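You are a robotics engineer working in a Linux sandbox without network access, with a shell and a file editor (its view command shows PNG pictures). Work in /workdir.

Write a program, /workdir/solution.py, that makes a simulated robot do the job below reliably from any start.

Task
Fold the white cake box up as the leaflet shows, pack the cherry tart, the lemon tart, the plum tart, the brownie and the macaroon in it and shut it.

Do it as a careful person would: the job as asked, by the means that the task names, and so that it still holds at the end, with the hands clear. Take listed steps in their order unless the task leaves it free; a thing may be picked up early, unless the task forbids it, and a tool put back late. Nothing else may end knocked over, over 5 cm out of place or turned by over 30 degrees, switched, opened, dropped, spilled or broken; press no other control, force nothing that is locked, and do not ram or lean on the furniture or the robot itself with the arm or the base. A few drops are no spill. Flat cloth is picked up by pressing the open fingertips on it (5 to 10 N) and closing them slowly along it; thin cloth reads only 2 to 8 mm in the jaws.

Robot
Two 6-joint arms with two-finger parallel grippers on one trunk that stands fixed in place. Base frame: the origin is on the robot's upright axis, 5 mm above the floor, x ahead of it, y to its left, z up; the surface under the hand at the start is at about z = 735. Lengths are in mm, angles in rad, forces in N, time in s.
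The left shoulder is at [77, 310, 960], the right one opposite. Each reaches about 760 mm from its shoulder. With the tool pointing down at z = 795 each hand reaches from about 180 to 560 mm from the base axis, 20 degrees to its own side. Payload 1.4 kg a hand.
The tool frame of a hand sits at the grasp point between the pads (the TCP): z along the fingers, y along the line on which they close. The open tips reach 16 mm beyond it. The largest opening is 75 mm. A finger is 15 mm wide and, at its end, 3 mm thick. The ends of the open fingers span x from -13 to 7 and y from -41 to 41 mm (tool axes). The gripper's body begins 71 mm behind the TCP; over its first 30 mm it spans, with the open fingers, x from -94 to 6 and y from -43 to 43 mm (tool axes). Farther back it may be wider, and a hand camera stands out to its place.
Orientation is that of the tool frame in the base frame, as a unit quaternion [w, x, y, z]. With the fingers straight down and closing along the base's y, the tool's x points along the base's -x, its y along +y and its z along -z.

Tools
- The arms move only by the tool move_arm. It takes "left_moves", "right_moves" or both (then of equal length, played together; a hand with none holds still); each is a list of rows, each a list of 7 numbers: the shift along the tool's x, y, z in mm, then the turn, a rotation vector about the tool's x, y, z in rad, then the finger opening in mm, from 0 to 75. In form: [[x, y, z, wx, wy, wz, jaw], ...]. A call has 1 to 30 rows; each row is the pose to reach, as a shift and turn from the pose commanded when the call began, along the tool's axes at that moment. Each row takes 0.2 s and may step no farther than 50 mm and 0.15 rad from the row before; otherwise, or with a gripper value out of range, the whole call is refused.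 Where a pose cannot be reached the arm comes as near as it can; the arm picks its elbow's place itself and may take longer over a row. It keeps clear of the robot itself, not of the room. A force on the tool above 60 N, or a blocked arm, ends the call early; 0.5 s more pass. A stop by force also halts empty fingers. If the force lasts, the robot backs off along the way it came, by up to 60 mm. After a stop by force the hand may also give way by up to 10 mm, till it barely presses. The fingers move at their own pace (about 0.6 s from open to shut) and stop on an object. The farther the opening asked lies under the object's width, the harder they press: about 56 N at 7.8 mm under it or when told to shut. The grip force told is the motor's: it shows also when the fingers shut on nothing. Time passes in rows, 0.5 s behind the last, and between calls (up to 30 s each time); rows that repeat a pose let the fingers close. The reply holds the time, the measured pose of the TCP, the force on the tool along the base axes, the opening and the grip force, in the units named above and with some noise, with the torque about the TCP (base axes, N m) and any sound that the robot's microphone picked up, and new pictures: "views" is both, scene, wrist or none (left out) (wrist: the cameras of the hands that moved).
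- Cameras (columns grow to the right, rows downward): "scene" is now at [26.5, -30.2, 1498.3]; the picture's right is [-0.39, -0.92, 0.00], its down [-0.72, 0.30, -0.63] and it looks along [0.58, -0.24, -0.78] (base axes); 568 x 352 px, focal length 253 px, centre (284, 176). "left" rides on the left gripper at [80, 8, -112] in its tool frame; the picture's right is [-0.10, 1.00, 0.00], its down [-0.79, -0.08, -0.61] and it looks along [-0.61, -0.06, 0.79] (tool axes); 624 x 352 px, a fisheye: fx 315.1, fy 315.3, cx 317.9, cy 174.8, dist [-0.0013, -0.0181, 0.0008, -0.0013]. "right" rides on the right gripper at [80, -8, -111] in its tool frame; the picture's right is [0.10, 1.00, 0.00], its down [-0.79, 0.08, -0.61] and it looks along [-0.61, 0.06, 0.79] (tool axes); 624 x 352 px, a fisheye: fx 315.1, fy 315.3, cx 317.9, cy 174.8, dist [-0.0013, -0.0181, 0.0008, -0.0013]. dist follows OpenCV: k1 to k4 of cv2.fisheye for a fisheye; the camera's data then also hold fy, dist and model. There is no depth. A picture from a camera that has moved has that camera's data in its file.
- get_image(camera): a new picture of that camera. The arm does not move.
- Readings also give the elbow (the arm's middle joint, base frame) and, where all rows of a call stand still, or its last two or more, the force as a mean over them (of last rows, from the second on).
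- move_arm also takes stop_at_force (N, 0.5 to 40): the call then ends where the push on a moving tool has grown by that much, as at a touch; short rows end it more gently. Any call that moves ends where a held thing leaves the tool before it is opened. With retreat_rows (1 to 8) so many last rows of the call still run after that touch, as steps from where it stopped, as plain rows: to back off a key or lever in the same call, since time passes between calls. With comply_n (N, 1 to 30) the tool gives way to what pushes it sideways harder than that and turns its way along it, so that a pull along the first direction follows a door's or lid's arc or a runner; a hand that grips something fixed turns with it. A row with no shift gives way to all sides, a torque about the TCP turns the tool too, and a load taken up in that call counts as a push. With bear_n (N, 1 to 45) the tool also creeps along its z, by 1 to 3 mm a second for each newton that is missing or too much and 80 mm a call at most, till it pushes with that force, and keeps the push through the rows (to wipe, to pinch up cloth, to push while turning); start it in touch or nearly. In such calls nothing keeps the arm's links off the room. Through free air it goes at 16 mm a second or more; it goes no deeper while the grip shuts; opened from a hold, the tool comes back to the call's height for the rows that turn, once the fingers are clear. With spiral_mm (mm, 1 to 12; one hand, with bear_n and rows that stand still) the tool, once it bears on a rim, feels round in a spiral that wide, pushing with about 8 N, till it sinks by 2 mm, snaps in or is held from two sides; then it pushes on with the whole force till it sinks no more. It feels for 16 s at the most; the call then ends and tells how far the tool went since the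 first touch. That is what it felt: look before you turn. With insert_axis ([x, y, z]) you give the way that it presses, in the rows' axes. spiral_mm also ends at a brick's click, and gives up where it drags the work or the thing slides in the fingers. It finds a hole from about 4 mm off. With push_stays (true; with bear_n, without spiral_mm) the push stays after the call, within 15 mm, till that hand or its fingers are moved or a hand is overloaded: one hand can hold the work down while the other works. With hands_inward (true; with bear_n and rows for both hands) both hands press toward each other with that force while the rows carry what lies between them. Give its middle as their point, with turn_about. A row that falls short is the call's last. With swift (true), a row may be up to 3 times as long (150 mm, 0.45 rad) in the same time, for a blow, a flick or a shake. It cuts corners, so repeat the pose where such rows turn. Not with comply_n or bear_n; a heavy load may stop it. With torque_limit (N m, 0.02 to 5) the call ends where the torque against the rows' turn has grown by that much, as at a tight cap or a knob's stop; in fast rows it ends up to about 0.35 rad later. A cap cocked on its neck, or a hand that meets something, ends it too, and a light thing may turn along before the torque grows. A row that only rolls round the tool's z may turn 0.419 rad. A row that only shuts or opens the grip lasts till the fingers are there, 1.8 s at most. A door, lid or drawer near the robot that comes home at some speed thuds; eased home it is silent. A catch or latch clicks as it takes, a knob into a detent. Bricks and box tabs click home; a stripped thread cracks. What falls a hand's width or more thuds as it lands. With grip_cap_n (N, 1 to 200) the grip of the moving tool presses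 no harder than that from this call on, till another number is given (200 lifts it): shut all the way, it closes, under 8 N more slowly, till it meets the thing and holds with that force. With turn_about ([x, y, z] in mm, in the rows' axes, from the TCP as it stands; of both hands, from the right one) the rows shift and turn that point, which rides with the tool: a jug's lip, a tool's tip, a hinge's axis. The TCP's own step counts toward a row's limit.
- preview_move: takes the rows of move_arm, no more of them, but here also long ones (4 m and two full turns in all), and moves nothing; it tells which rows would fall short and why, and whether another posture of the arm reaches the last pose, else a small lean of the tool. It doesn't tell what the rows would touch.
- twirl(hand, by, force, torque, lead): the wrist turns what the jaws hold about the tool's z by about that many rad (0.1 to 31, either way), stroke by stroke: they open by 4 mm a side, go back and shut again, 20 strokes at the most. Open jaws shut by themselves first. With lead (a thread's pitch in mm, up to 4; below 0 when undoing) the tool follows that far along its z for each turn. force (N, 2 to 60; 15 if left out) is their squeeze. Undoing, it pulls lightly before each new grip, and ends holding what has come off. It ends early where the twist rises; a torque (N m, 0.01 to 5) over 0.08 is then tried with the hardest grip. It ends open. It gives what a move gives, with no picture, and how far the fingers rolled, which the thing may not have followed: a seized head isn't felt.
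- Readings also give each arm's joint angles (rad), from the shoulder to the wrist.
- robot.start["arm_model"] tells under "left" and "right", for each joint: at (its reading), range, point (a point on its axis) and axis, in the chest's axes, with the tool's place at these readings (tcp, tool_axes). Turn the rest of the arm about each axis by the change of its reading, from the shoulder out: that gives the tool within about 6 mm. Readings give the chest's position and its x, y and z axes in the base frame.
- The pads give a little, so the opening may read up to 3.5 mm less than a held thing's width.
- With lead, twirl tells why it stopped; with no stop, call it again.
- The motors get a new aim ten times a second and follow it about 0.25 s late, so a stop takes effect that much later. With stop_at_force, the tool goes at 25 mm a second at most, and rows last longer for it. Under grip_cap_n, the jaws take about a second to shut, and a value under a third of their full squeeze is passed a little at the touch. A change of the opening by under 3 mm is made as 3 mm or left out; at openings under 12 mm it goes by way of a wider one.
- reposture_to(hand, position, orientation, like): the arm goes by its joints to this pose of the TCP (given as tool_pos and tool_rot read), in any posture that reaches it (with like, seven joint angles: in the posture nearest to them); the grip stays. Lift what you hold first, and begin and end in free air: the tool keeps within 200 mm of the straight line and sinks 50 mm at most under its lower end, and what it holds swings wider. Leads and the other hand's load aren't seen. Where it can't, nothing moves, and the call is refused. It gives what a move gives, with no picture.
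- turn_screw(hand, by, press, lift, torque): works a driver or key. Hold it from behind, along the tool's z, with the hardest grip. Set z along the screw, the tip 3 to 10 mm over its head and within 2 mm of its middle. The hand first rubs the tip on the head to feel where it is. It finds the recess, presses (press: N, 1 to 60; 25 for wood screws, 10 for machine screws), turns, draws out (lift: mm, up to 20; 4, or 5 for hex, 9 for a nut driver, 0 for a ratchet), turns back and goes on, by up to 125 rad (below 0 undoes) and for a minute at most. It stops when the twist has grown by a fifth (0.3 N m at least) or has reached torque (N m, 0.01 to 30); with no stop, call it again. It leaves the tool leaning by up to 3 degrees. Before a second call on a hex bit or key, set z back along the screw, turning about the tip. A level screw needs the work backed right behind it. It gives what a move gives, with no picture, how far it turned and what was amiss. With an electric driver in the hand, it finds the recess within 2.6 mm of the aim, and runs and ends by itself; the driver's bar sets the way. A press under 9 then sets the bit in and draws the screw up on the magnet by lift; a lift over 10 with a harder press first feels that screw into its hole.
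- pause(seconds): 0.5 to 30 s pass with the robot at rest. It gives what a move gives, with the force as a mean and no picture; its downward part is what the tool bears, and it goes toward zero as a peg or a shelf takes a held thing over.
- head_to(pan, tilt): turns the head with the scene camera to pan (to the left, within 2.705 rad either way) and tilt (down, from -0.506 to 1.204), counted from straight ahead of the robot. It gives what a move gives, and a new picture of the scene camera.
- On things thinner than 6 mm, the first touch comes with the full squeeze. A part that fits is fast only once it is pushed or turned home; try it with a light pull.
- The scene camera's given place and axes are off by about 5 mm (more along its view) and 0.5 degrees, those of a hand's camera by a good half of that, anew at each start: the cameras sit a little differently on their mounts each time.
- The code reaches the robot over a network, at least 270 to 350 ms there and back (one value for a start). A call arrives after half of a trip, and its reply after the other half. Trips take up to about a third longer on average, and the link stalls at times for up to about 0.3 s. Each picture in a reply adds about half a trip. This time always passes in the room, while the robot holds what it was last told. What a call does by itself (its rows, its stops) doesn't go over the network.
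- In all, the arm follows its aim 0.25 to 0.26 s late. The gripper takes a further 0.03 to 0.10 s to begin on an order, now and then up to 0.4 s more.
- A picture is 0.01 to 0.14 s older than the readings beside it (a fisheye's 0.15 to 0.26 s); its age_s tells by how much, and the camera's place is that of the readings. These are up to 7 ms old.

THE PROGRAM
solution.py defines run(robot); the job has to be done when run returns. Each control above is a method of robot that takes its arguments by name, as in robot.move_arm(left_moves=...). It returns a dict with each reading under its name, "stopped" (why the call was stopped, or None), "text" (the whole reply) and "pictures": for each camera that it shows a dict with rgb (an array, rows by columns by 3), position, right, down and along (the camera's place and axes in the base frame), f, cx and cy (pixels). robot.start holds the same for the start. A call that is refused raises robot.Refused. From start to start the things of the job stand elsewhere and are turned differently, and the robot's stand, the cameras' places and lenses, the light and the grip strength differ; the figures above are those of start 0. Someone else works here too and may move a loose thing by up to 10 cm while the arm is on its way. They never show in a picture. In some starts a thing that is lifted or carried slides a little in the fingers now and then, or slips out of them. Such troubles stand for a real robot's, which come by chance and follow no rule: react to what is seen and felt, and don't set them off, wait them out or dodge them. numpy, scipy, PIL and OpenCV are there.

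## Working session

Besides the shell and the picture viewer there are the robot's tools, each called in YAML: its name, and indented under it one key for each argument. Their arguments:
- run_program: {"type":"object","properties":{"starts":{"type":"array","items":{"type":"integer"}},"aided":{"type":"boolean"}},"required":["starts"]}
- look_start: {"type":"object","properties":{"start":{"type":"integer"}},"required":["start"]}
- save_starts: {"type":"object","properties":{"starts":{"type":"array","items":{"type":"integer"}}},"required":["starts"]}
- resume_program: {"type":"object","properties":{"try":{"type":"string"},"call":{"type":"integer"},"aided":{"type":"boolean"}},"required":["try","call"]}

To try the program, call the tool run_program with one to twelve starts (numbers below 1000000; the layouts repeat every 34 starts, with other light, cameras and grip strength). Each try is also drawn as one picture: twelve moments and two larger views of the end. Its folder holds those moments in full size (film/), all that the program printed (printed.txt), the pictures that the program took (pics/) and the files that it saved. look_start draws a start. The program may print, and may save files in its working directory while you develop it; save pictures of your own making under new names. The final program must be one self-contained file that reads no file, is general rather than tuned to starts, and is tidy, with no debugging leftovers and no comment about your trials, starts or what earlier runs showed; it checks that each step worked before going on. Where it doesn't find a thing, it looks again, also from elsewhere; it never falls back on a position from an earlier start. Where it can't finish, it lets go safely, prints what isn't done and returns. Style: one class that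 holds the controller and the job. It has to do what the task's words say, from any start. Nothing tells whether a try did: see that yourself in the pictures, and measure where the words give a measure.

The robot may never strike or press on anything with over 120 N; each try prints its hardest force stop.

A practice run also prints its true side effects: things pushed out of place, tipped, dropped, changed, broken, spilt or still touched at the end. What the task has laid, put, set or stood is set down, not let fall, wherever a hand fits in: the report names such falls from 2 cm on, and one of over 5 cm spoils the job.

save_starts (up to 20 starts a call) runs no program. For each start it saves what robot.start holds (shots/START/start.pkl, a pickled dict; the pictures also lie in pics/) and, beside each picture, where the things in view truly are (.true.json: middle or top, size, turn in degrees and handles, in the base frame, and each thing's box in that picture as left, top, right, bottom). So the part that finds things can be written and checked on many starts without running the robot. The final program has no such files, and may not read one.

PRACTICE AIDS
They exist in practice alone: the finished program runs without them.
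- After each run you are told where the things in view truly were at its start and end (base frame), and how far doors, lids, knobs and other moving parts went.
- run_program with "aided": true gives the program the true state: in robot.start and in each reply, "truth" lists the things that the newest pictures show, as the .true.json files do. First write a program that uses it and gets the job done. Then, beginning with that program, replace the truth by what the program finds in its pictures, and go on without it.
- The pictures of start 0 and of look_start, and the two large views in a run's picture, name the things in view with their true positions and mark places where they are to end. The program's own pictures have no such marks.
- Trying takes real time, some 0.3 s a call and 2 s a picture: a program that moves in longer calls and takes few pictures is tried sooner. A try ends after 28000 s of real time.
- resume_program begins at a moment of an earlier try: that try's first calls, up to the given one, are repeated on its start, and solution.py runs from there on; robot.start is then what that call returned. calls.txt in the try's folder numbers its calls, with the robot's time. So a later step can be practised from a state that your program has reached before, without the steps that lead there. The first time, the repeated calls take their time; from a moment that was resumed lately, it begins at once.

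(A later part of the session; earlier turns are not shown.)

```bash
cd /workdir && cat dev/p2_see.py dev/p3_fold.py
```

```text
    # ------------------------------------------------------------------ the box's model

    def box(self, x=None):
        return nudged(np.eye(4), np.r_[(self.x if x is None else x)[:5], 0]) @ pose(
            rotation(UP * (self.x if x is None else x)[5]))

    def angle(self, name):
        return self.x[CREASE[name]]

    def panel_poses(self, x=None):
        """Each panel's pose in the box frame."""
        x = self.x if x is None else x
        poses = {'floor': np.eye(4)}
        for name in NAMES[1:]:
            parent, point, away, _ = PANELS[name]
            point = np.array([*point, CARD / 2])
            R = rotation(np.array([away[1], -away[0], 0]) * np.radians(x[CREASE[name]]))
            poses[name] = poses[parent] @ pose(R, point - R @ point)
        return poses

    @staticmethod
    def carried(name):
        """Indices of a panel and of all that hang on it."""
        return [NAMES.index(name)] + [i for other in NAMES if PANELS[other][0] == name
                                      for i in CakeBoxPacker.carried(other)]

    @staticmethod
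    def rim_points():
        """Points along the blank's cut edges: panel index, u, v and the outward normal."""
        rows = []
        for index, name in enumerate(NAMES):
            for outline in SLOTS if name == 'floor' else [PANELS[name][3]]:
                outline = np.array(outline, float)
                for a, b in zip(outline, np.roll(outline, -1, 0)):
                    count = int(np.linalg.norm(b - a) / 4 + .1)
                    if count:
                        normal = unit([b[1] - a[1], a[0] - b[0]])
                        points = a + np.outer((np.arange(count) + .5) / count, b - a)
                        joined = np.any([inside(PANELS[other][3], points + .5 * normal)
                                         for other in NAMES if other != name], 0)
                        rows += [(index, *point, *normal) for point in points[~joined]]
        return np.array(rows)

    def visible_rims(self, eye, x):
        """The rim points that an eye sees, all in the box frame: panel index, point, normal, tangent."""
        poses = np.array(list(self.panel_poses(x).values()))
        index = self.rims[:, 0].astype(int)
        eyes = np.array([apply(inverse(M), eye) for M in poses])
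        flat = np.c_[self.rims[:, 1:3], np.where(eyes[index, 2] > CARD / 2, CARD, 0.)]
        points = np.einsum('nij,nj->ni', poses[index, :3, :3], flat) + poses[index, :3, 3]
        normals = np.einsum('nij,nj->ni', poses[index, :3, :2], self.rims[:, 3:5])
        seen = np.abs(eyes[index, 2] - CARD / 2) > .08 * np.linalg.norm(points - eye, axis=1)
        for i, name in enumerate(NAMES):
            local = apply(inverse(poses[i]), points)
            t = (eyes[i, 2] - CARD / 2) / (eyes[i, 2] - local[:, 2] + 1e-9)
            behind = np.flatnonzero((t > 0) & (t < .99) & (index != i) & seen)
            hits = eyes[i] + t[behind, None] * (local[behind] - eyes[i])
            seen[behind[inside(PANELS[name][3], hits)]] = False
        return index[seen], points[seen], normals[seen], np.cross(poses[index, :3, 2], normals)[seen]

    # ------------------------------------------------------------------ seeing

    def camera(self, name, picture, x=None):
        """A camera's true pose."""
        x = self.x if x is None else x
        axes = np.transpose([picture['right'], picture['down'], picture['along']])
        told = pose(Rotation.from_matrix(axes).as_matrix(), picture['position'])
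        if name == 'scene':
            return nudged(told, x[SLACK[name]])
        return self.tool(name, x) @ pose(p=self.mount[name]) @ inverse(self.read_tool(name)) @ told

    @staticmethod
    def hand_parts(jaw):
        """Convex parts of a hand, in its tool frame."""
        return [(FINGER + [0, jaw / 2, 0]) * [1, s, 1] for s in (1, -1)] + BODY

    def hidden(self, name, picture):
        """The pixels that the robot itself covers."""
        mask = np.zeros(picture['rgb'].shape[:2], np.uint8)
        to_camera = inverse(self.camera(name, picture))
        for hand in HANDS:
            parts = self.hand_parts(self.reading[hand + '_gripper_width'])
            parts = [apply(self.tool(hand), part) for part in (parts[:3] if hand == name else parts)]
            if hand != name:
                points = self.forward(hand, self.joints(hand))[2]
                ball = corners((-36, -36, -36), (36, 36, 36))
                parts += [np.vstack([a + ball, b + ball]) for a, b in zip(points[:-1], points[1:])]
            for part in parts:
                part = apply(to_camera, part)
                share = np.linspace(0, 1, 4)[:, None, None, None]
                part = (part[:, None] * share + part[None] * (1 - share)).reshape(-1, 3)
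                part = part[part[:, 2] > 20]
                if len(part) > 2:
                    pixels = np.clip(project(picture, part), -3000, 3000).astype(np.int32)
                    cv2.fillConvexPoly(mask, cv2.convexHull(pixels), 1)
        grow = 5 if name == 'scene' else 11
        return cv2.dilate(mask, np.ones((grow, grow), np.uint8)).astype(np.float32)

    @staticmethod
    def whiteness(picture):
        rgb = picture['rgb'].astype(np.float32)
        return np.log(cv2.GaussianBlur((rgb.min(2) + rgb.mean(2)) / 2, (0, 0), .7) + 60)

    def view_of_rims(self, name, picture, mask, x):
        """The rim points in a picture: panel index, base-frame point, pixel, outward pixel normal, weight."""
        camera, box = self.camera(name, picture, x), self.box(x)
        index, points, normals, tangents = self.visible_rims(apply(inverse(box), camera[:3, 3]), x)
        to_camera = inverse(camera) @ box
        local = apply(to_camera, points)
        pixels = project(picture, local)
        along = project(picture, apply(to_camera, points + tangents)) - pixels
        across = unit(np.c_[along[:, 1], -along[:, 0]])
        across *= np.sign(((project(picture, apply(to_camera, points + normals)) - pixels) * across).sum(1))[:, None]
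        keep = np.all((pixels > 3) & (pixels < np.array(mask.shape[::-1]) - 4), 1) & (unit(local)[:, 2] > .5)
        keep[keep] = mask[pixels[keep, 1].astype(int), pixels[keep, 0].astype(int)] == 0
        weight = np.minimum(1, np.linalg.norm(along, axis=1) * 4 / 3)
        return index[keep], apply(box, points[keep]), pixels[keep], across[keep], weight[keep]

    @staticmethod
    def edges_near(white, mask, pixels, across, reach):
        """For each pixel the way to the nearest good drop from card to background, and its strength."""
        steps = np.arange(-reach - 2, reach + 3.)
        line = pixels[:, None] + steps[None, :, None] * across[:, None]
        aside = 1.5 * np.c_[-across[:, 1], across[:, 0]][:, None]
        profile = (sample(white, line) + sample(white, line + aside) + sample(white, line - aside)) / 3
        drop = (profile[:, :-2] - profile[:, 2:]) * (sample(mask, line)[:, 1:-1] == 0)
        peak = (drop[:, 1:-1] >= drop[:, :-2]) & (drop[:, 1:-1] > drop[:, 2:])
        merit = peak * np.minimum(drop[:, 1:-1], .2) * (1 - .5 * (steps[2:-2] / reach) ** 2)
        best, row = merit.argmax(1), np.arange(len(pixels))
        a, b, c = drop[row, best], drop[row, best + 1], drop[row, best + 2]
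        way = steps[2:-2][best] + np.clip(.5 * (a - c) / (a - 2 * b + c - 1e-9), -.5, .5)
        return way, np.clip((b - .04) / .08, 0, 1) * (merit.max(1) > 0)

    def edge_jacobian(self, name, picture, x, index, points, pixels, across):
        """How far each rim pixel moves along its normal for each part of the state."""
        camera, box = self.camera(name, picture, x), self.box(x)
        to_camera = inverse(camera)
        slope = np.stack([((project(picture, apply(to_camera, points + .1 * e)) - pixels) * across).sum(1) * 10
                          for e in np.eye(3)], 1)
        J = np.zeros((len(points), len(x)))
        J[:, BOX] = np.c_[slope, np.cross(points - box[:3, 3], slope)]
        centre = camera[:3, 3] if name == 'scene' else self.tool(name, x)[:3, 3]
        J[:, SLACK[name]] = -np.c_[slope, np.cross(points - centre, slope)]
        if name != 'scene':
            J[:, OFFSETS[name]] = J[:, SLACK[name]] @ self.forward(name, self.joints(name))[1]
        for crease, M in list(self.panel_poses(x).items())[1:]:
            _, point, away, _ = PANELS[crease]
            axis, point = (box @ M)[:3, :3] @ [away[1], -away[0], 0], apply(box @ M, [*point, CARD / 2])
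            swing = (np.cross(axis, points - point) * slope).sum(1) * np.pi / 180
            J[:, CREASE[crease]] = swing * np.isin(index, self.carried(crease))
        return J

    def fit(self, views, x, reaches):
        """Fits the state to the card's edges in the views, starting from x.

        Returns the state, its covariance, and for each panel the weight of its rim that was found and in view.
        """
        prior = np.linalg.inv(self.P)
        tally = np.zeros((2, len(NAMES)))
        for reach in reaches:
            parts = []
            for name, picture, white, mask in views:
                index, points, pixels, across, weight = self.view_of_rims(name, picture, mask, x)
                if len(index):
                    near = max(2, reach // 3) if name == 'scene' else reach
                    way, strength = self.edges_near(white, mask, pixels, across, near)
                    J = self.edge_jacobian(name, picture, x, index, points, pixels, across)
                    parts.append((J, way, strength, weight, index, np.full(len(way), near)))
            if not parts:
                return self.x, self.P, tally
            J, way, strength, weight, index, near = (np.concatenate(part) for part in zip(*parts))
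            step = np.zeros(len(x))
            for share in (1, 1 / 2, 1 / 3, 1 / 4, 1 / 4):
                w = strength * weight / (1 + ((way - J @ step) / (share * near + .3)) ** 2) ** 2 / np.maximum(2, near / 2) ** 2
                information = J.T @ (J * w[:, None]) + prior
                step = np.linalg.solve(information, J.T @ (w * way) - prior @ (x - self.x))
            x = x + step
        found = (strength > .2) & (np.abs(way - J @ step) < 1.5)
        tally = np.array([np.bincount(index, weight * found, len(NAMES)), np.bincount(index, weight, len(NAMES))])
        return x, np.linalg.inv(information), tally

    def views(self, pictures):
        return [(name, picture, self.whiteness(picture), self.hidden(name, picture))
                for name, picture in pictures.items()]

    def loosen(self, shift=0., turn=0., **creases):
        """Tells the filter that the box may have slid, or that creases are near new angles: name=(angle, spread)."""
        self.P[[0, 1, 5], [0, 1, 5]] += np.array([shift, shift, np.radians(turn)]) ** 2
        for name, (angle, spread) in creases.items():
            i = CREASE[name]
            self.P[i] = self.P[:, i] = 0
            self.x[i], self.P[i, i] = angle, spread ** 2

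    @staticmethod
    def apex_near(picture, pixel):
        """The end of the dark finger that points up towards this pixel, and its contrast."""
        left, top = np.round(pixel).astype(int) - 18
        grey = cv2.resize(picture['rgb'][top:top + 42, left:left + 37].astype(np.float32).mean(2), None,
                          fx=4, fy=4, interpolation=cv2.INTER_CUBIC)
        dark, light = np.percentile(grey[-12:], 8), np.percentile(grey[:72], 20)
        count, labels = cv2.connectedComponents((grey < (dark + light) / 2).astype(np.uint8))
        rows, columns = np.nonzero(labels == np.bincount(labels[-1], labels[-1] > 0, count).argmax())
        end = [columns[rows <= rows.min() + 8].mean() + .5, rows.min()]
        return np.array([left, top]) + np.array(end) / 4 - .5, (light - dark) * (rows.min() > 0)

    def find_fingertips(self, hand, picture):
        """Learns where the camera sits against the fingertips, from a picture of them over the white card."""
        self.mount[hand] = np.zeros(3)
        to_camera = inverse(self.camera(hand, picture)) @ self.tool(hand)
        tips = np.array([[6.5, s * (self.reading[hand + '_gripper_width'] / 2 + 1.25), 16] for s in (1, -1)])
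        pixels = project(picture, apply(to_camera, tips))
        seen, contrast = zip(*(self.apex_near(picture, pixel) for pixel in pixels))
        J = np.stack([(project(picture, apply(to_camera, tips - e)) - pixels).ravel() for e in np.eye(3)], 1)
        off = (seen - pixels).ravel()
        mount = np.linalg.solve(J.T @ J + .04 * np.eye(3), J.T @ off)
        good = min(contrast) > 50 and np.abs(J @ mount - off).max() < 1.5 and np.abs(mount).max() < 7
        self.mount[hand] = mount * good
        return good

    # ------------------------------------------------------------------ bending a flap against a braced finger

    def crease(self, name, along=0.):
        """A frame on the underside of a panel's crease: x along it, y away from the parent, z up from the parent."""
        parent, point, away, _ = PANELS[name]
        R = np.array([[away[1], -away[0], 0], [*away, 0], UP]).T
        return self.box() @ self.panel_poses()[parent] @ pose(R, [*point, 0]) @ pose(p=[along, 0, 0])

    @staticmethod
    def astride(frame, stance, inset, tilt, jaw, height=0., press=0.):
        """The inner fingertip on the card inside a crease, the outer one beyond it and raised by the tilt."""
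        R = about([1, 0, 0], tilt) @ about([0, 1, 0], -stance.flip * stance.pitch)
        foot = np.array([0, -inset - 2.5, CARD + height + .1 * abs(stance.pitch)])
        M = frame @ pose(R, foot) @ pose(np.diag([-stance.flip, stance.flip, -1.]), [0, jaw / 2 + 2.5, 0]) @ pose(p=-TIP)
        force = -press * frame[:3, 2]
        return Way(M, jaw, np.r_[force, np.cross(apply(frame, foot) - M[:3, 3], force)])

    def profile(self, name):
        """Length and angle of a flap out to the corner that a finger takes; how far out and up the flap reaches."""
        poses = self.panel_poses()
        to_crease = inverse(self.crease(name)) @ self.box()
        chain = {'top': ('top', 'inner'), 'front': ('front', 'top', 'inner')}.get(name, (name,))
        ends = [apply(to_crease @ poses[part], [*(np.add(PANELS[part][1], LENGTH[part] * np.array(PANELS[part][2]))), CARD / 2])
                for part in chain]
        y, z = ends[int(name == 'top' or name == 'front' and self.angle(name) < FLAT)][1:] - [0, CARD / 2]
        return np.hypot(y, z), np.degrees(np.arctan2(z, y)), max(0., *(end[1] for end in ends)), max(end[2] for end in ends)

    @staticmethod
    def stroke(length, inset, start, target):
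        """Tilts, jaw openings and flap angles of a stroke.

        The hand first rolls the flap up without sliding on its edge; if the flap is then steep enough
        to slide, the jaws close on to the target.
        """
        def edge(angle, tilt):
            """The opening at which the outer finger touches the flap, and how far up the finger its edge lies."""
            ends = np.array([[0, 0, -CARD / 2], [0, length, -CARD / 2]]) @ about([1, 0, 0], angle).T
            root, end = (ends + [0, inset + 2.5, -CARD / 2]) @ about([1, 0, 0], tilt)
            at_tip = root[1] + (end[1] - root[1]) * np.clip(-root[2] / (end[2] - root[2] + 1e-9), 0, 1)
            return max(end[1], at_tip if angle > 90 else 0) - 2.5, end[2]

        first = -np.degrees(np.arctan2(CARD, length + inset + 6)) if start < FLAT else 0.
        path, angle = [], start
        for tilt in np.linspace(first, TILT, 9):
            while angle < min(target, 88 + tilt) and edge(angle + .5, tilt)[1] <= edge(start, first)[1]:
                angle += .5
            path.append((tilt, edge(angle, tilt)[0], angle))
        if angle > TILT + 42 and start >= FLAT:
            path += [(TILT, edge(step, TILT)[0], step) for step in np.linspace(angle, target, int(abs(target - angle) / 9) + 2)[1:]]
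        return path

    def stroke_plan(self, name, stance, target):
        """The path of the flap's next stroke, the height to come from, and the maker of its waypoints."""
        length, start, extent, height = self.profile(name)
        inset = min(36., 68 - extent)
        path = self.stroke(length, inset, max(0., start), target + start - self.angle(name))
        return path, height + 14, partial(self.astride, self.crease(name, stance.along), stance, inset)

    def balance(self, hand, at, tilt):
        """Rolls the pressing hand till both fingertips bear on what is under them."""
        step, last = 1.8, 0
        for _ in range(6):
            force, moment = self.reading[hand + '_ft_force'][2], 1000 * np.array(self.reading[hand + '_moment'])
            axis = unit(gap(at(0, 75.).pose, at(10, 75.).pose)[3:])
            off = moment @ axis / (75 * max(force, 10)) + .07
            step /= 2 if off * last < 0 else 1
            if abs(off) < .2 or step < .4:
                break
            tilt, last = tilt + step * np.clip(off, -.6, .6), off
            self.move(**{hand: [at(tilt, 75., press=PRESS)]}, hold=1)
        return tilt

    def bend(self, name, stance, target, stay=False):
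        """One stroke on a flap. Returns the angle that it should have reached."""
        hand = stance.hand
        path, high, at = self.stroke_plan(name, stance, target)
        if np.linalg.norm(gap(self.goal[hand].pose, at(0, 75., high).pose) * [1, 1, .3, 100, 100, 100]) > 25:
            self.survey(self.travel(hand, at(0, 75., high + 15).pose, 75., hold=2, views='wrist'))
            path, high, at = self.stroke_plan(name, stance, target)
        tilt = 1.3 * path[0][0]
        ways = [at(tilt, 75., high), at(tilt, 75., 5), at(tilt, 75., -1)._replace(speed=30), at(tilt, 75., press=PRESS)]
        ways = [way._replace(speed=way.speed or 100) for way in ways]
        if tilt:
            self.move(**{hand: ways}, hold=1)
            tilt, ways = self.balance(hand, at, tilt), []
        roll = [at(step, jaw, press=PRESS)._replace(jaw=jaw - 9 * (angle < path[-1][2] - 5 or angle < TILT + 42))
                for step, jaw, angle in [(tilt, *path[0][1:])] * 4 + path[1:]]
        for i in range(len(roll) - 2, -1, -1):
            roll[i] = roll[i]._replace(jaw=max(roll[i].jaw, roll[-1].jaw))
        done = path[-1][2] > TILT + 42
        self.bent = self.move(**{hand: ways + roll}, speed=45, hold=8 if done else 1, grip=13, views=self.debug_views)
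        if stay:
            return at
        jaw = self.reading[hand + '_gripper_width']
        away = [at(TILT, min(jaw + 15, 75.), press=PRESS), at(TILT / 2, 65., press=PRESS / 2), at(0, 75., press=8), at(0, 75., 3)]
        reply = self.move(**{hand: away + [at(0, 75., self.profile(name)[0] + 45 * (name == 'front') + 20)]},
                          speed=90, hold=2, grip=200, views='wrist')
        reached = path[-1][2] - path[0][2] + self.angle(name)
        self.loosen(3, 1.5, **{name: (max(self.angle(name), SET * (reached - FLEX)), 8)})
        self.survey(reply)
        return reached

    # ------------------------------------------------------------------ the ears

    def ear_plan(self, name, stance):
        """For each sweep of an ear about a braced finger: its path and the maker of its waypoints."""
        signs = np.sign([*PANELS[name][1], 1])
        lean = stance.pitch if stance.flip * signs[0] * signs[1] < 0 else 44 - stance.pitch

        def at(foot, heading, *arguments):
            out = about(UP, heading)[:, 0] * signs
            frame = self.box() @ pose(np.array([np.cross(out, UP), out, UP]).T, foot * signs)
            return self.astride(frame, stance, -2.5, 6, *arguments)

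        return [(np.array(path), partial(at, (u - shift * lean, v, 0))) for (u, v), shift, path in EAR_SWEEPS]

    def fold_ear(self, name, stance):
        hand = stance.hand
        sweeps = self.ear_plan(name, stance)[int(self.angle(name) > 45):]
        path, at = sweeps[0]
        self.survey(self.travel(hand, at(*path[0], 62).pose, 75., hold=2, views='wrist'))
        ways = [at(*path[0], 5)._replace(speed=100)]
        for path, at in sweeps:
            ways += [at(*path[0], 4), at(*path[0], -1)._replace(speed=30), at(*path[0], 0, 20)]
            ways += [at(*step, 0, 20) for step in np.linspace(path[:-1], path[1:], 4, axis=1)[:, 1:].reshape(-1, 2)]
            self.bent = self.move(**{hand: ways}, speed=70, hold=4, grip=11, views=self.debug_views)
            self.move(**{hand: [at(path[-1, 0] - 6, 60., 0, 20), at(70, 75., 0, 10), at(60, 75., 3)]}, speed=90, grip=200)
            ways = []
        reply = self.move(**{hand: [at(60, 75., 70)]}, speed=120, hold=2, views='wrist')
        self.loosen(6, 4, **{name: (80, 8)})
        self.survey(reply)
```

```bash
cd /workdir && cat dev/dbg.py && cat dev/fake.py && cat dev/lp.py
```

```text
import pickle, time
from PIL import Image
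np.set_printoptions(precision=1,suppress=True,linewidth=220)
TN={'right front ear':'fearR','left front ear':'fearL','right back ear':'bearR','left back ear':'bearL','right side':'sideR','left side':'sideL','front wall':'front','wall top':'top','inner wall':'inner','back wall':'back','lid':'lid','lid flap':'flap','right lid wing':'wingR','left lid wing':'wingL'}
class Dev(CakeBoxPacker):
    def __init__(s,robot):
        s.log=[]; s.truth={}; s.tt={}; s.n=0; s.ncall=0; s.tag=''
        super().__init__(robot); s.resumed=False
        if 'STATE' in globals():
            import base64,zlib; st=pickle.loads(zlib.decompress(base64.b64decode(STATE))); s.__dict__.update(st); s.goal={h:Way(*g) for h,g in s.goal.items()}; s.resumed=True; s.reading.update(robot.start if not FAKE(s) else {})
        s.note(robot.start if not(s.resumed and FAKE(s)) else {}); s.log.append(('start',robot.start,None))
    debug_views='wrist'
    def survey(s,r):
        if not FAKE(s): sync(s,r)
    def state(s):
        import copy; d={k:copy.deepcopy(v) for k,v in s.__dict__.items() if k not in('robot','bent','log','rims','skin','hulls','goal','reading','resumed')}
        d['goal']={h:tuple(g) for h,g in s.goal.items()}; d['reading']={k:v for k,v in s.reading.items() if k not in('pictures','truth','text')}; return d
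    def note(s,r):
        for t in r.get('truth',[]):
            n=t['name'].replace('white cake box ',''); n=TN.get(n,n); s.truth[n]=t; s.tt[n]=s.ncall
        if s.tt.get('lid')==s.ncall and s.tt.get('back')!=s.ncall and r.get('truth'):
            b=s.truth['white cake box']; p=about(UP,-b['yaw'])@np.subtract(s.truth['lid']['centre'],b['centre']); l=np.radians(s.truth['lid']['now'])
            s.truth['back']={'now':np.degrees(np.arctan2(p[2],p[1]-86.5)-np.arctan2(81.5*np.sin(l),41+81.5*np.cos(l)))}; s.tt['back']=s.ncall
    def call(s,name,**a):
        pre=s.state(); r=super().call(name,**a); s.ncall+=1; s.note(r)
        s.log.append((name,r,dict(pre=pre,n=s.ncall,x=s.x.copy(),P=s.P.astype(np.float32) if r.get('pictures') else None,tag=s.tag,args=a,mount=dict(s.mount))))
        for l in r['text'].split('\n'):
            if ('sound' in l or 'reach' in l or 'heard' in l or 'click' in l) : print('  !!',s.ncall,l[:150])
        if r['stopped']: print('  !! stopped',s.ncall,r['stopped'])
        return r
    def tangles(s,fresh=True):
        return ' '.join(f"{n}={s.truth[n]['now']:.0f}" for n in NAMES[1:] if n in s.truth and (s.tt[n]==s.ncall or not fresh) and abs(s.truth[n]['now'])>=.5)
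    def tbox(s):
        b=s.truth.get('white cake box'); return f"box{[int(v) for v in b['centre']]} y{b['yaw']:.0f} t{b['tilt']}"
    def truth_init(s):
        b=s.truth['white cake box']; s.x[:3]=np.array(b['centre'])-[0,0,1.5]; s.x[5]=np.radians(b['yaw'])
        s.P[[0,1,2,5],[0,1,2,5]]=np.array([.5,.5,.5,.005])**2
    def truth_angles(s,sd=1):
        s.loosen(**{n:(s.truth[n]['now'],sd) for n in NAMES[1:] if n in s.truth})
    def overlay(s,name,pic,x=None,k=2):
        x=s.x if x is None else x; mask=s.hidden(name,pic)
        im=cv2.resize(pic['rgb'],None,fx=k,fy=k,interpolation=cv2.INTER_CUBIC)
        cs,_=cv2.findContours(cv2.resize(mask.astype(np.uint8),None,fx=k,fy=k),cv2.RETR_LIST,cv2.CHAIN_APPROX_NONE); cv2.drawContours(im,cs,-1,(0,0,255),1)
        idx,P,uv,n,w=s.view_of_rims(name,pic,mask,x)
        if len(idx):
            way,st=s.edges_near(s.whiteness(pic),mask,uv,n,3)
            for p,g in zip(uv,(st>.2)&(abs(way)<1.5)): cv2.circle(im,tuple(int(v) for v in (p+.5)*k),1,(0,255,0) if g else (255,0,0),-1)
        return im
    def save(s):
        s.log.append(('end',{},dict(pre=s.state(),n=s.ncall+1))); pickle.dump(s.log,open('log.pkl','wb'))
    def inbox(s,h,tip=(0.5,0,16)):
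        return apply(inverse(s.box())@s.tool(h),tip)
    def say(s,tag,h,tip=(0.5,0,16)):
        g=apply(inverse(s.box())@s.goal[h].pose,tip)
        print(f"{s.ncall:3d} {tag}: goal",g,'is',s.inbox(h,tip),'F',s.box()[:3,:3].T@s.reading[h+'_ft_force'],s.tangles(),s.tbox() if s.tt.get('white cake box')==s.ncall else '')
    def see(s,r,reaches=(24,16,10,6,4,3),only=None):
        v=s.views({k:p for k,p in r['pictures'].items() if only is None or k in only})
        s.x,s.P,t=s.fit(v,s.x.copy(),reaches); (t[0].sum()<.85*t[1].sum() or not getattr(s,'quiet',0)) and print('   fit',t.sum(1),'box',s.x[:3],round(np.degrees(s.x[5]),1))
    def at(s,p,xdir,lean=(0,0),tip=(0.5,0,16)):
        """box-frame tip position; xdir: tool x heading (deg, box frame); lean: (u,v) degrees that the hand leans toward"""
        R=about(UP,xdir)@np.diag([1.,-1,-1]); R=rotation(np.radians([-lean[1],lean[0],0]))@R
        return s.box()@pose(R,np.array(p,float)-R@tip)
def run(robot):
    s=Dev(robot)
    try: exp(s)
    except Exception as e:
        import traceback; traceback.print_exc(file=__import__('sys').stdout)
    s.save()
PARK={h:pose(np.diag([-1.,1,-1]),[250,480*k,1000]) for h,k in (('left',1),('right',-1))}
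def calib(s,h):
    for k,(d,rolls) in enumerate(((205,(0,40,-40,80,-80)),(260,(70,-70,40,-40)))):
        r=s.travel(h,s.vantage(h,s.box()[:3,3],d,rolls),75,hold=2,views='wrist')
        if r['pictures'] and not k: print('tips',s.find_fingertips(h,r['pictures'][h]),s.mount[h])
        s.see(r)
def FAKE(s): return type(s.robot).__name__=='Fake'
def panel(s,name,**ang):
    x=s.x.copy()
    for k,v in ang.items(): x[CREASE[k]]=v
    return s.box()@s.panel_poses(x)[name]
def axes(s,heading,lean=(0,0)): return s.at((0,0,0),heading,lean)[:3,:3]
def against(R,point,normal,depth=14,force=0.):
    P=np.array([[x,y,-d] for d in (0,depth) for x in (-6-.97*d,6) for y in (-2.5-.2*d,2.5+.2*d)])@R.T
    tip=point-normal*(P@normal).min(); M=pose(R,tip-R@TIP); F=-force*normal
    return Way(M,0.,np.r_[F,np.cross(point-M[:3,3],F)])
def hold_way(s,uv,R,z=0,f=0): return against(R,apply(s.box(),[*uv,3+z]),UP,0,f)
def hold(s,h,uv,R,press=25):
    w=lambda z,f=0: hold_way(s,uv,R,z,f)
    r=s.travel(h,w(60).pose,0,hold=2,views='wrist'); s.see(r)
    s.move(**{h:[w(6),w(-1)._replace(speed=30),w(0,press)]},speed=100,hold=1)
    return lambda: s.move(**{h:[w(0,4),w(4),w(70)]},speed=120)
def choose(s,name,target=120,hands=HANDS):
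    pts=s.obstacles(False); best=[]; isear='ear' in name
    for h in hands:
      for f in (1,-1):
        for al in ((0,) if name in('top','front') or isear else (-25,0,25) if 'wing' in name else (-50,-25,0,25,50)):
          for pitch in ((0,12,-12,22) if not isear else (6,0,-8,14,22) if f*np.prod(np.sign(PANELS[name][1]))<0 else (26,20)):
            st=Stance(h,f,al,pitch)
            if isear:
                ways=[w for path,at in s.ear_plan(name,st) for w in(at(*path[0],55),at(*path[0],0,20),at(*path[-1],0,20))]; sg=np.sign(PANELS[name][1]); p0=6+20*(f*sg[0]*sg[1]>0)
            else:
                path,high,at=s.stroke_plan(name,st,target); ways=[at(0,75,60),at(-4,75,press=PRESS),at(TILT,55,press=PRESS),at(TILT,18,press=PRESS)]; p0=0
            best.append((round(s.room(h,ways,pts)),abs(al)/20+abs(pitch-p0)/3,st))
    best.sort(key=lambda b:-min(b[0],25)+b[1]); print(name,'choice',best[0]); return best[0][2]
def angs(s,names=('front','top','inner','fearR','fearL','sideR','sideL')): return ' '.join(f"{n}={s.truth[n]['now']:.0f}" for n in names if n in s.truth)
def fold(s,name,target,want,st=None,tries=4):
    st=st or choose(s,name,target,('right',))
    for k in range(tries):
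        n=s.ncall; a=s.bend(name,st,target); t={TN.get(x['name'].replace('white cake box ','')):x.get('now') for x in s.bent.get('truth',[])}
        print(f"{n}-{s.ncall} {name} plan {a:.0f} was {t.get(name)} w {s.bent[st.hand+'_gripper_width']} g {s.bent[st.hand+'_grasp_force']} -> {s.angle(name):.0f}",s.tbox())
        if s.angle(name)>want: break
def sync(s,r=None):
    b=s.truth['white cake box']
    if s.tt['white cake box']==s.ncall and not FAKE(s):
        i=[0,1,5]; s.P[i]=0; s.P[:,i]=0; s.x[:2]=b['centre'][:2]; s.x[5]=np.radians(b['yaw']); s.P[i,i]=np.array([1,1,.008])**2
    s.truth_angles()
    if r: s.see(r)
def tipway(C,flip,pitch,finger,sz,lean,jaw,force=(0,0)):
    """the end of the inner (-1) or outer (1) finger's pad at (s,z); force (s,z) exerted"""
    R=about([1,0,0],-lean)@about([0,1,0],-flip*pitch); p=np.array([0,-sz[0],sz[1]])
    M=C@pose(R,p+about([1,0,0],-lean)[:,2]*.1*abs(pitch))@pose(np.diag([-flip,flip,-1.]),[0,-finger*jaw/2,0])@pose(p=-TIP)
    F=C[:3,:3]@[0,-force[0],force[1]]
    return Way(M,float(jaw),np.r_[F,np.cross(apply(C,p)-M[:3,3],F)])
def D(a): return np.array([-np.cos(np.radians(a)),np.sin(np.radians(a))])
def where(s,h,C,tag):
    w=s.reading[h+'_gripper_width']; M=inverse(C)@s.tool(h); a,b=sorted([apply(M,(0.5,k*w/2,16))[1:]*[-1,1] for k in(1,-1)],key=lambda p:p[0])
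    print(f"{s.ncall} {tag}: out",a,'in',b,f"w {w:.1f} g {s.reading[h+'_grasp_force']:.1f} F",(C[:3,:3].T@s.reading[h+'_ft_force'])*[1,-1,1],*([s.tangles(),s.tbox()] if tag.strip() else []))
def E(a): return np.array([np.cos(np.radians(a)),np.sin(np.radians(a))])
def withx(s,fn,**ang):
    old=s.x.copy()
    for k,v in ang.items(): s.x[CREASE[k]]=v
    try: return fn()
    finally: s.x=old
def wingway(s,name,flip,pitch,b,jaw,up=0,d=55,l=0,a=80):
    al=(127.5+d-209)*(-1 if name=='wingR' else 1)
    C=withx(s,lambda:s.crease(name,al),back=b,lid=l)
    w=tipway(C,flip,pitch,0,np.array([0,1.5])+(14)*D(a),90-a,jaw)
    return w._replace(pose=w.pose@pose(p=[0,0,-up]))
def shift(s,h,xy,yaw,flip,pitch=0):
    w=lambda z,jaw: tipway(s.crease('front',0),flip,pitch,0,(3.4,z),0,jaw)
    r=s.travel(h,w(65,40).pose,40,hold=2,views='wrist'); sync(s,r)
    s.move(**{h:[w(18,40),w(18,0)]},speed=80,hold=5,grip=25)
    a=s.x[[0,1,5]].copy(); b=np.array([*xy,a[2]+np.radians((yaw-np.degrees(a[2])+180)%360-180)]); ways=[]
    for p in np.linspace(a,b,8): s.x[[0,1,5]]=p; ways.append(w(18,0))
    s.move(**{h:ways},speed=70,hold=2)
    r=s.move(**{h:[w(18,40)]*3+[w(80,40)]},speed=80,hold=2,grip=200,views='wrist'); sync(s,r); print(s.ncall,'shifted',s.tbox(),s.tangles())
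def pushway(s,st,b,l,d,tilt,jaw=0,f=0,off=0):
    C=s.crease('back',st.along); p=[0,1.5]+(41+min(d,0))*E(b)+max(d,0)*E(b+l)+(1.5+off)*E(b+l-90)
    w=s.astride(C,st,-p[0]-2.5,tilt,float(jaw),p[1]-CARD); F=C[:3,:3]@[0,*(f*E(b+l+90))]
    return w._replace(push=np.r_[F,np.cross(apply(C,[0,*p])-w.pose[:3,3],F)])
def goh(s,h,tag,*ways,**k):
    r=s.move(**{h:list(ways)},speed=k.pop('speed',60),hold=k.pop('hold',2),views='both',**k); B=s.box()[:3,:3].T
    print(s.ncall,tag,'off',B@gap(s.goal[h].pose,s.tool(h))[:3],'F',B@s.reading[h+'_ft_force'],angs(s,('back','lid','flap','wingL','wingR','bearL','bearR')),s.tbox()); return r
"""kinematic stand-in for the robot, to catch slips in the code before a real try"""
import sys,pickle,copy; sys.path.insert(0,'/workdir'); sys.path.insert(0,'/workdir/dev')
import numpy as np, json, os
import solution as S
class Fake:
    class Refused(Exception): pass
    fake=True
    def __init__(s,n):
        s.start=pickle.load(open(f'/workdir/shots/{n}/start.pkl','rb'))
        s.start['truth']=[t for c in('scene','left','right') for t in json.load(open(f'/workdir/shots/{n}/pics/000_{c}.true.json'))['things']]
        s.r={k:v for k,v in s.start.items() if k!='pictures'}; s.k=S.CakeBoxPacker(s); s.T={h:s.k.forward(h,s.k.aim[h])[0] for h in S.HANDS}; s.a=dict(s.k.aim); s.r['t']=0.
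        if hasattr(S,'STATE'):
            import base64,zlib; st=pickle.loads(zlib.decompress(base64.b64decode(S.STATE))); s.r=dict(st['reading'],text='',stopped=None); s.T={h:s.k.forward(h,st['aim'][h])[0] for h in S.HANDS}; s.a=dict(st['aim'])
    def rep(s): return {**s.r,'pictures':{}}
    def move_arm(s,views=None,**kw):
        for h in S.HANDS:
            rows=kw.get(h+'_moves')
            if not rows: continue
            assert len(rows)<=30; prev=np.eye(4); n=len(rows)
            for r in rows:
                M=S.pose(S.rotation(r[3:6]),r[:3]); g=S.gap(prev,M); prev=M
                assert np.linalg.norm(g[:3])<=50 and np.linalg.norm(g[3:])<=.15,g
                assert 0<=r[6]<=75
                S.SPAN+=[[-.06],[.06]]; q=s.k.solve(h,s.T[h]@M); S.SPAN-=[[-.06],[.06]]
                assert q is not None; s.a[h]=np.clip(s.a[h],q-S.JOINT_LAG,q+S.JOINT_LAG)
            s.T[h]=s.T[h]@M; s.r[h+'_joint angles']=np.insert(s.a[h],2,0).tolist(); s.r[h+'_tool_pos']=s.k.forward(h,s.a[h])[0][:3,3].tolist(); s.r[h+'_gripper_width']=r[6]
        s.r['t']+=n*.2+.9
        return s.rep()
    def __getattr__(s,n): return lambda **k: s.rep()
if __name__=='__main__':
    os.chdir('/tmp')
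    for a in sys.argv[1:]:
        f=Fake(int(a)); S.run(f); print('== start',a,'time',round(f.r['t']))
"""lp.py run out cols scale cam:call ... : pictures from a run's log"""
import sys,pickle,numpy as np,cv2
from PIL import Image
run,out,cols,k=sys.argv[1],sys.argv[2],int(sys.argv[3]),float(sys.argv[4])
L=pickle.load(open(f'/workdir/runs/{run}/log.pkl','rb')); ims=[]
by={(e['n'] if e else 0):r for _,r,e in L}
want=sys.argv[5:] or [f'{c}:{n}' for n,r in by.items() for c in r.get('pictures',{})]
for a in want:
    c,n=a.split(':'); 
    for m in (range(int(n.split('-')[0]),int(n.split('-')[1])+1) if '-' in n else [int(n)]):
      for cc,p in by.get(m,{}).get('pictures',{}).items():
        if cc.startswith(c):
            im=cv2.resize(p['rgb'],(int(624*k),int(352*k)),interpolation=cv2.INTER_CUBIC if k>1 else cv2.INTER_AREA); cv2.putText(im,f'{cc[0]}{m}',(4,16),0,.55,(255,255,0),2); ims.append(im)
while len(ims)%cols: ims.append(ims[0]*0)
Image.fromarray(np.vstack([np.hstack(ims[i:i+cols]) for i in range(0,len(ims),cols)])).save(out)
```

```bash
cd /workdir && cat runs/045_start5/printed.txt | cut -c1-220; cat dev/exp_horn.py; cat dev/exp_roll.py; cat dev/exp_click.py
```

```text
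flap choice (60, 0.0, Stance(hand='right', flip=-1, along=0, pitch=0))
   fit [164.5 222.4] box [ 402.5 -169.4  749.3] -158.4
135-137 flap plan 112 was 108.1 w 38.2 g 0.2 -> 57 box[403, -169, 752] y-158 t0
creased 137
   fit [ 81.  118.5] box [ 403.  -168.7  749.2] -158.2
   fit [102.5 121.3] box [419.5 -72.2 749.2] -180.0
141 shifted box[419, -72, 752] y-180 t0 front=89 top=83 inner=96 sideR=88 fearR=90 bearR=76 sideL=88 bearL=65
bearR 24.779913373614498
   fit [101.4 140.3] box [418.7 -71.6 749.2] -179.9
147 half off [4.  2.8 0.5] F [1.5 1.8 0.6] back=0 lid=-0 flap=57 wingL=87 wingR=88 bearL=65 bearR=114 box[419, -72, 751] y-180 t0
148 pinch off [-0.1  1.7 -1.2] F [-1.7 -0.8  0.2] back=0 lid=-0 flap=57 wingL=87 wingR=88 bearL=65 bearR=172 box[419, -72, 751] y-180 t0
   w 8.4 front=89 top=83 inner=96 sideR=89 fearR=90 bearR=172 sideL=88 bearL=65
149 away off [ 0.8  0.1 -0.9] F [-1.8 -1.  -1.4] back=0 lid=-0 flap=57 wingL=87 wingR=88 bearL=65 bearR=92 box[419, -72, 751] y-180 t0
   front=89 top=83 inner=96 sideR=89 fearR=90 bearR=92 sideL=88 bearL=65
bearL 18.05219024368234
   fit [119.4 237.1] box [419.2 -71.6 749.2] -180.1
151 half off [ 1.3  1.9 -3.4] F [ 0.3  0.7 -2.7] back=0 lid=-0 flap=57 wingL=87 wingR=88 bearL=96 bearR=92 box[419, -72, 751] y-180 t0
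152 pinch off [-0.8  2.7  0.5] F [-1.8  0.9 -0.6] back=0 lid=-0 flap=57 wingL=87 wingR=88 bearL=172 bearR=92 box[419, -72, 751] y-180 t0
   w 7.0 front=89 top=83 inner=96 sideR=89 bearR=92 sideL=89 bearL=172 wingL=87
153 away off [ 3.2 -0.5 -3.7] F [ 4.9  0.  -0.9] back=0 lid=-0 flap=57 wingL=87 wingR=88 bearL=91 bearR=92 box[419, -72, 751] y-180 t0
   front=89 top=83 inner=96 sideR=89 bearR=92 sideL=90 fearL=90 bearL=91
155 pinch off [ 1.1 -0.7 -0.6] F [ 0.1  0.8 -0.1] back=0 lid=-0 flap=57 wingL=87 wingR=86 bearL=91 bearR=92 box[419, -72, 751] y-180 t0
156 lift off [ 0.9  3.  -1.5] F [-1.   2.6 -1.1] back=50 lid=9 flap=57 wingL=87 wingR=86 bearL=91 bearR=92 box[419, -72, 751] y-180 t0
clear 48.67858642431929
157 lower off [ 0.3 -0.1 -1. ] F [-2.8 -0.3  1.8] back=28 lid=2 flap=57 wingL=87 wingR=86 bearL=91 bearR=92 box[419, -72, 751] y-180 t0
158 open off [ 1.2  1.1 -0.2] F [-0.1 -1.7 -1.6] back=28 lid=2 flap=57 wingL=87 wingR=86 bearL=91 bearR=92 box[419, -72, 751] y-180 t0
released 158
-50 [176, 173, 182, 198, 205]
-60 [112, 131, 129, 144, 152]
-70 [19, 94, 78, 93, 102]
161 under off [ 1.4  7.4 -2.4] F [0.3 3.4 0.4] back=17 lid=0 flap=113 wingL=87 wingR=86 bearL=91 bearR=92 box[419, -72, 751] y-180 t0
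162 arc off [ 1.9 -0.3 -1. ] F [-0.   1.1 -0.1] back=12 lid=0 flap=113 wingL=87 wingR=86 bearL=91 bearR=92 box[419, -72, 751] y-180 t0
163 slide off [1.5 0.1 0.1] F [ 0.5 -1.   0.5] back=12 lid=-2 flap=113 wingL=87 wingR=86 bearL=91 bearR=92 box[419, -72, 751] y-180 t0
164 push off [ 7.9 -9.5  2.5] F [1.9 0.8 1. ] back=12 lid=-2 flap=113 wingL=87 wingR=86 bearL=91 bearR=92 box[419, -72, 751] y-180 t0
165 back off [1.8 0.  0.1] F [ 1.4 -1.   0.7] back=12 lid=-2 flap=66 wingL=87 wingR=86 bearL=91 bearR=92 box[419, -72, 751] y-180 t0
169 cherry tart 44.4 2.4 [368.0, 199.0, 773.0] [368. 200. 774.]
   down 44.4 [450.0, -106.0, 764.0] [ 449.  -108.   764.1] [-4.9, 5.5, 0.3]
   left [450.0, -106.0, 764.0] 0 box[419, -72, 751] y-180 t0
175 lemon tart 34.7 0.1 [415.0, 184.0, 773.0] [448. 199. 774.]
   down 0.0 [414.0, 185.0, 773.0] [ 389.  -108.   764.2] [0.2, -1.2, 0.1]
   left [414.0, 185.0, 773.0] 0 box[419, -72, 751] y-180 t0
181 plum tart 43.3 3.2 [528.0, 200.0, 773.0] [528. 198. 774.]
   down 43.3 [474.0, -47.0, 764.0] [474.  -46.  764.1] [0.8, -0.6, 1.9]
   left [474.0, -47.0, 764.0] 0 box[419, -72, 751] y-180 t0
187 brownie 37.7 9.8 [403.0, 127.0, 774.0] [403. 125. 774.]
   down 35.0 [420.0, -46.0, 765.0] [419.  -46.  764.2] [1.1, -0.8, 2.8]
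   left [420.0, -46.0, 765.0] 0 box[419, -72, 751] y-180 t0
193 macaroon 36.4 1.8 [493.0, 126.0, 775.0] [493. 124. 774.]
   down 36.4 [365.0, -47.0, 766.0] [364.  -46.  764.3] [-1.9, 1.9, 2.0]
   left [365.0, -47.0, 765.0] 0 box[419, -72, 751] y-180 t0
packed 196
198 post off [ 3.  -3.5 -7.7] F [ 0.  -1.1 15.7] back=12 lid=-2 flap=65 wingL=87 wingR=86 bearL=91 bearR=92 box[419, -72, 751] y-180 t0
198 post: out [-34.7  -5.4] in [-8.8 11.4] w 30.9 g 0.2 F [-0.  -1.1 15.7] front=89 top=84 inner=96 back=12 lid=-2 flap=65 sideR=89 wingR=86 wingL=87 box[419, -72, 751] y-180 t0
199 touch off [-4.4 -5.8 54.4] F [ 4.1 -0.9 15.3] back=4 lid=-5 flap=1 wingL=87 wingR=86 bearL=91 bearR=92 box[419, -69, 751] y-180 t0
201 arc off [ 1.6  0.6 -3.5] F [ 3.5 -1.2  0.7] back=7 lid=-3 flap=1 wingL=87 wingR=86 bearL=91 bearR=92 box[419, -66, 751] y-179 t0
202 over off [ 3.1  2.9 -1.1] F [-0.4  4.9 20.7] back=-0 lid=0 flap=1 wingL=87 wingR=86 bearL=91 bearR=92 box[419, -66, 751] y-179 t0
202 back: out [-7.8  2.1] in [29.3 65.4] w 73.4 g 0.0 F [-0.4 -4.9 20.7] front=89 top=84 inner=96 sideR=89 bearR=92 bearL=91 box[419, -66, 751] y-179 t0
203 up off [ 1.9  0.4 -1.9] F [ 1.9  0.2 -0.7] back=0 lid=0 flap=1 wingL=87 wingR=86 bearL=91 bearR=92 box[419, -66, 751] y-179 t0
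ready 203
204 land off [-0.4 -0.3 -2.1] F [-0.9  0.7  0.1] back=0 lid=0 flap=1 wingL=87 wingR=86 bearL=91 bearR=92 box[419, -66, 751] y-179 t0
204    : out [-8.7 96.5] in [ 17.5 114.8] w 31.9 g 0.0 F [0.9 0.7 0.1]
205 push off [ 2.8 16.9  8.4] F [ 2.4 -3.1 -0.1] back=0 lid=0 flap=1 wingL=87 wingR=86 bearL=91 bearR=92 box[419, -66, 751] y-179 t0
205    : out [34.2 72.7] in [59.4 92.2] w 31.9 g 0.0 F [-2.4 -3.1 -0.1]
206 down off [ 1.2 17.1  7.6] F [0.3 0.4 0.5] back=0 lid=0 flap=1 wingL=87 wingR=86 bearL=91 bearR=92 box[419, -66, 751] y-179 t0
206    : out [34.5 54.8] in [59.6 74.5] w 31.9 g 0.0 F [-0.3  0.4  0.5]
207 in off [ 1.6 -0.4 -3.4] F [-3.3  1.1 -1.4] back=0 lid=0 flap=1 wingL=87 wingR=86 bearL=91 bearR=92 box[419, -66, 751] y-179 t0
207    : out [ 5.3 44.3] in [19.9 54.6] w 17.9 g 0.0 F [ 3.3  1.1 -1.4]
208 home off [  5.3  -5.  -12.7] F [0.7 0.3 1. ] back=-0 lid=0 flap=1 wingL=87 wingR=86 bearL=91 bearR=92 box[419, -66, 751] y-179 t0
208    : out [-15.4   9.1] in [15.  28.9] w 36.3 g 0.6 F [-0.7  0.3  1. ]
209 off off [-0.6  0.9 -1.3] F [-2.5  0.9 -0.2] back=-0 lid=0 flap=1 wingL=87 wingR=86 bearL=91 bearR=92 box[419, -66, 751] y-179 t0
209    : out [-49.8  89.3] in [-19.9 109.9] w 36.3 g 0.0 F [ 2.5  0.9 -0.2]
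210 off off [ 0.4 -0.3 -0.3] F [ 0.5 -0.3  0.2] back=3 lid=-0 flap=1 wingL=87 wingR=86 bearL=91 bearR=92 box[419, -66, 751] y-179 t0
def exp(s):
    Dev.quiet=True; sync(s); h='right'; go=partial(goh,s,h)
    if FAKE(s): s.loosen(back=(35,1),lid=(0,1))
    horn=lambda ds,dz,jaw=18: tipway(s.crease('front',0),1,10,-1,(13+ds,38+dz),31,jaw)
    r=s.travel('left',horn(8,30,40).pose,40,hold=2,views='wrist'); sync(s,r)
    goh(s,'left','horn',horn(9,3,40),horn(0,0),hold=3,grip=4); where(s,'left',s.crease('front'),'horn')
    q=partial(pushway,s,Stance(h,-1,0,15)); b,l=s.angle('back'),s.angle('lid')
    K=np.array([(b,l,130,-60),(75,15,110,-60),(88,47,110,-50),(90,62,118,-42),(90,70,124,-38),(90,77,128,-35),(90,84,132,-32)])
    go('touch',q(*K[0],off=5))
    for a,c in zip(K,K[1:]): go(f'arc {c[0]+c[1]}',*[q(*x) for x in np.linspace(a,c,6)])
    go('press',q(*K[-1],f=2)); where(s,'left',s.crease('front'),'horn')
    go('press',q(*K[-1],f=4)); where(s,'left',s.crease('front'),'horn')
    goh(s,'left','out',horn(-10,18,24),horn(-70,50,24))
    go('press',q(90,90,135,-30,f=8))
    go('off',q(90,90,135,-30),q(90,90,135,-30,off=80),hold=10)
def rollover(s):
    R=Stance('right',1,0,0); best=[]
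    pts=s.obstacles(False)
    for ur,ul in ((50,-45),):
      for pr in (0,12):
        for pl in (0,12,-12):
          for fl in (1,-1):
            sr=Stance('right',1,-ur,pr); sl=Stance('left',fl,-ul,pl)
            ar=partial(s.astride,s.crease('front',sr.along),sr,34); al=partial(s.astride,s.crease('front',sl.along)@pose(about(UP,180),[0,0,-CARD]),sl,6)
            o=ar(38,52,press=PRESS)
            if s.ease('right',o)<0: continue
            best.append((round(s.room('left',[al(56,75,40),al(56,75,press=20),al(32,47,press=20),al(15,20,press=20)],pts,o)),sr,sl))
    best.sort(key=lambda b:-b[0]); print(*best[:4],sep='\n'); _,sr,sl=best[0]
    s.travel('left',PARK['left']); ar=s.bend('front',sr,93,stay=True); w=s.reading['right_gripper_width']; print(s.ncall,'front held',s.tangles(),w,s.reading['right_grasp_force'])
    return sr,sl
def roll2(s,sl):
    h='left'; sync(s)
    if FAKE(s): s.loosen(front=(91,1),top=(70,1))
    al=lambda *a,**k: s.astride(s.crease('front',sl.along)@pose(about(UP,180),[0,0,-CARD]),sl,*a,**k)
    r=s.travel(h,al(60,56,75,40).pose,75,hold=2,views='wrist'); sync(s,r); print('above',s.ncall)
    def go(tag,*ways,**k):
        r=s.move(**{h:list(ways)},speed=k.pop('speed',45),hold=k.pop('hold',1),views='wrist',**k); where(s,h,s.crease('front'),tag)
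    go('land',al(6,56,75,8),al(6,56,75,-1)._replace(speed=30),al(6,56,75,press=20),speed=80)
    P=[(56,75),(48,67),(40,57),(32,47),(25,37),(18,27),(15,20)]
    for a,b in zip(P,P[1:]): go(f'roll {b}',*[al(6,*p,press=20) for p in np.linspace(a,b,4)[1:]],grip=13)
    go('pinch',al(3,15,3,press=4),hold=4,grip=13)
    go('pinch',al(3,15,3,press=4),hold=4,grip=30)
    go('open',al(3,15,35,press=0),al(8,15,35,10),al(45,30,35,70),grip=200)
    w=s.goal['right']; r=s.move(right=[w._replace(jaw=75.)]*3+[Way(w.pose),Way(pose(p=[0,0,80])@w.pose)],grip=200,speed=80,hold=2,views='wrist'); print(s.tangles())
def exp(s):
    Dev.quiet=True; sync(s)
    sr,sl=Stance('right',1,-50,12),Stance('left',-1,45,0)
    s.bend('front',sr,84,stay=True); print(s.ncall,'front held',s.tangles(),s.reading['right_gripper_width'],s.goal['right'].jaw,s.reading['right_grasp_force']); where(s,'right',s.crease('front'),'R')
    roll2(s,sl)
def exp(s):
    Dev.quiet=True; sync(s); h='right'
    s.travel('left',PARK['left'])
    C=s.crease('front',0)
    def w(z,lean,jaw,f=0):
        M=C@pose(about([1,0,0],-lean),[0,-3.4,z])@pose(np.diag([-1,1,-1.]))@pose(p=-TIP); return Way(M,float(jaw),np.r_[0,0,-f,0,0,0.])
    def go(tag,*ways,**k):
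        r=s.move(**{h:list(ways)},speed=k.pop('speed',45),hold=k.pop('hold',3),views='wrist',**k); where(s,h,s.crease('front'),tag); print('      ',[s.truth[n]['now'] for n in('front','top','inner')])
    r=s.travel(h,w(65,0,40).pose,40,hold=2,views='wrist'); sync(s,r); C=s.crease('front',0)
    go('down',w(8,0,40)); print('at',s.ncall)
    go('pinch',w(8,0,0),hold=5,grip=200)
    go('press',w(8,0,0,20))
    go('in',w(8,-8,0,20))
    go('out',w(8,6,0,20))
    go('open',w(8,0,0),w(8,0,40),w(8,0,40),w(70,0,40))
```

```bash
cd /workdir && rm -f /tmp/*.png; python3 dev/lp.py 045_start5 /tmp/a.png 3 0.8 s:158-164 r:159-163
```

```text
(no output)
```

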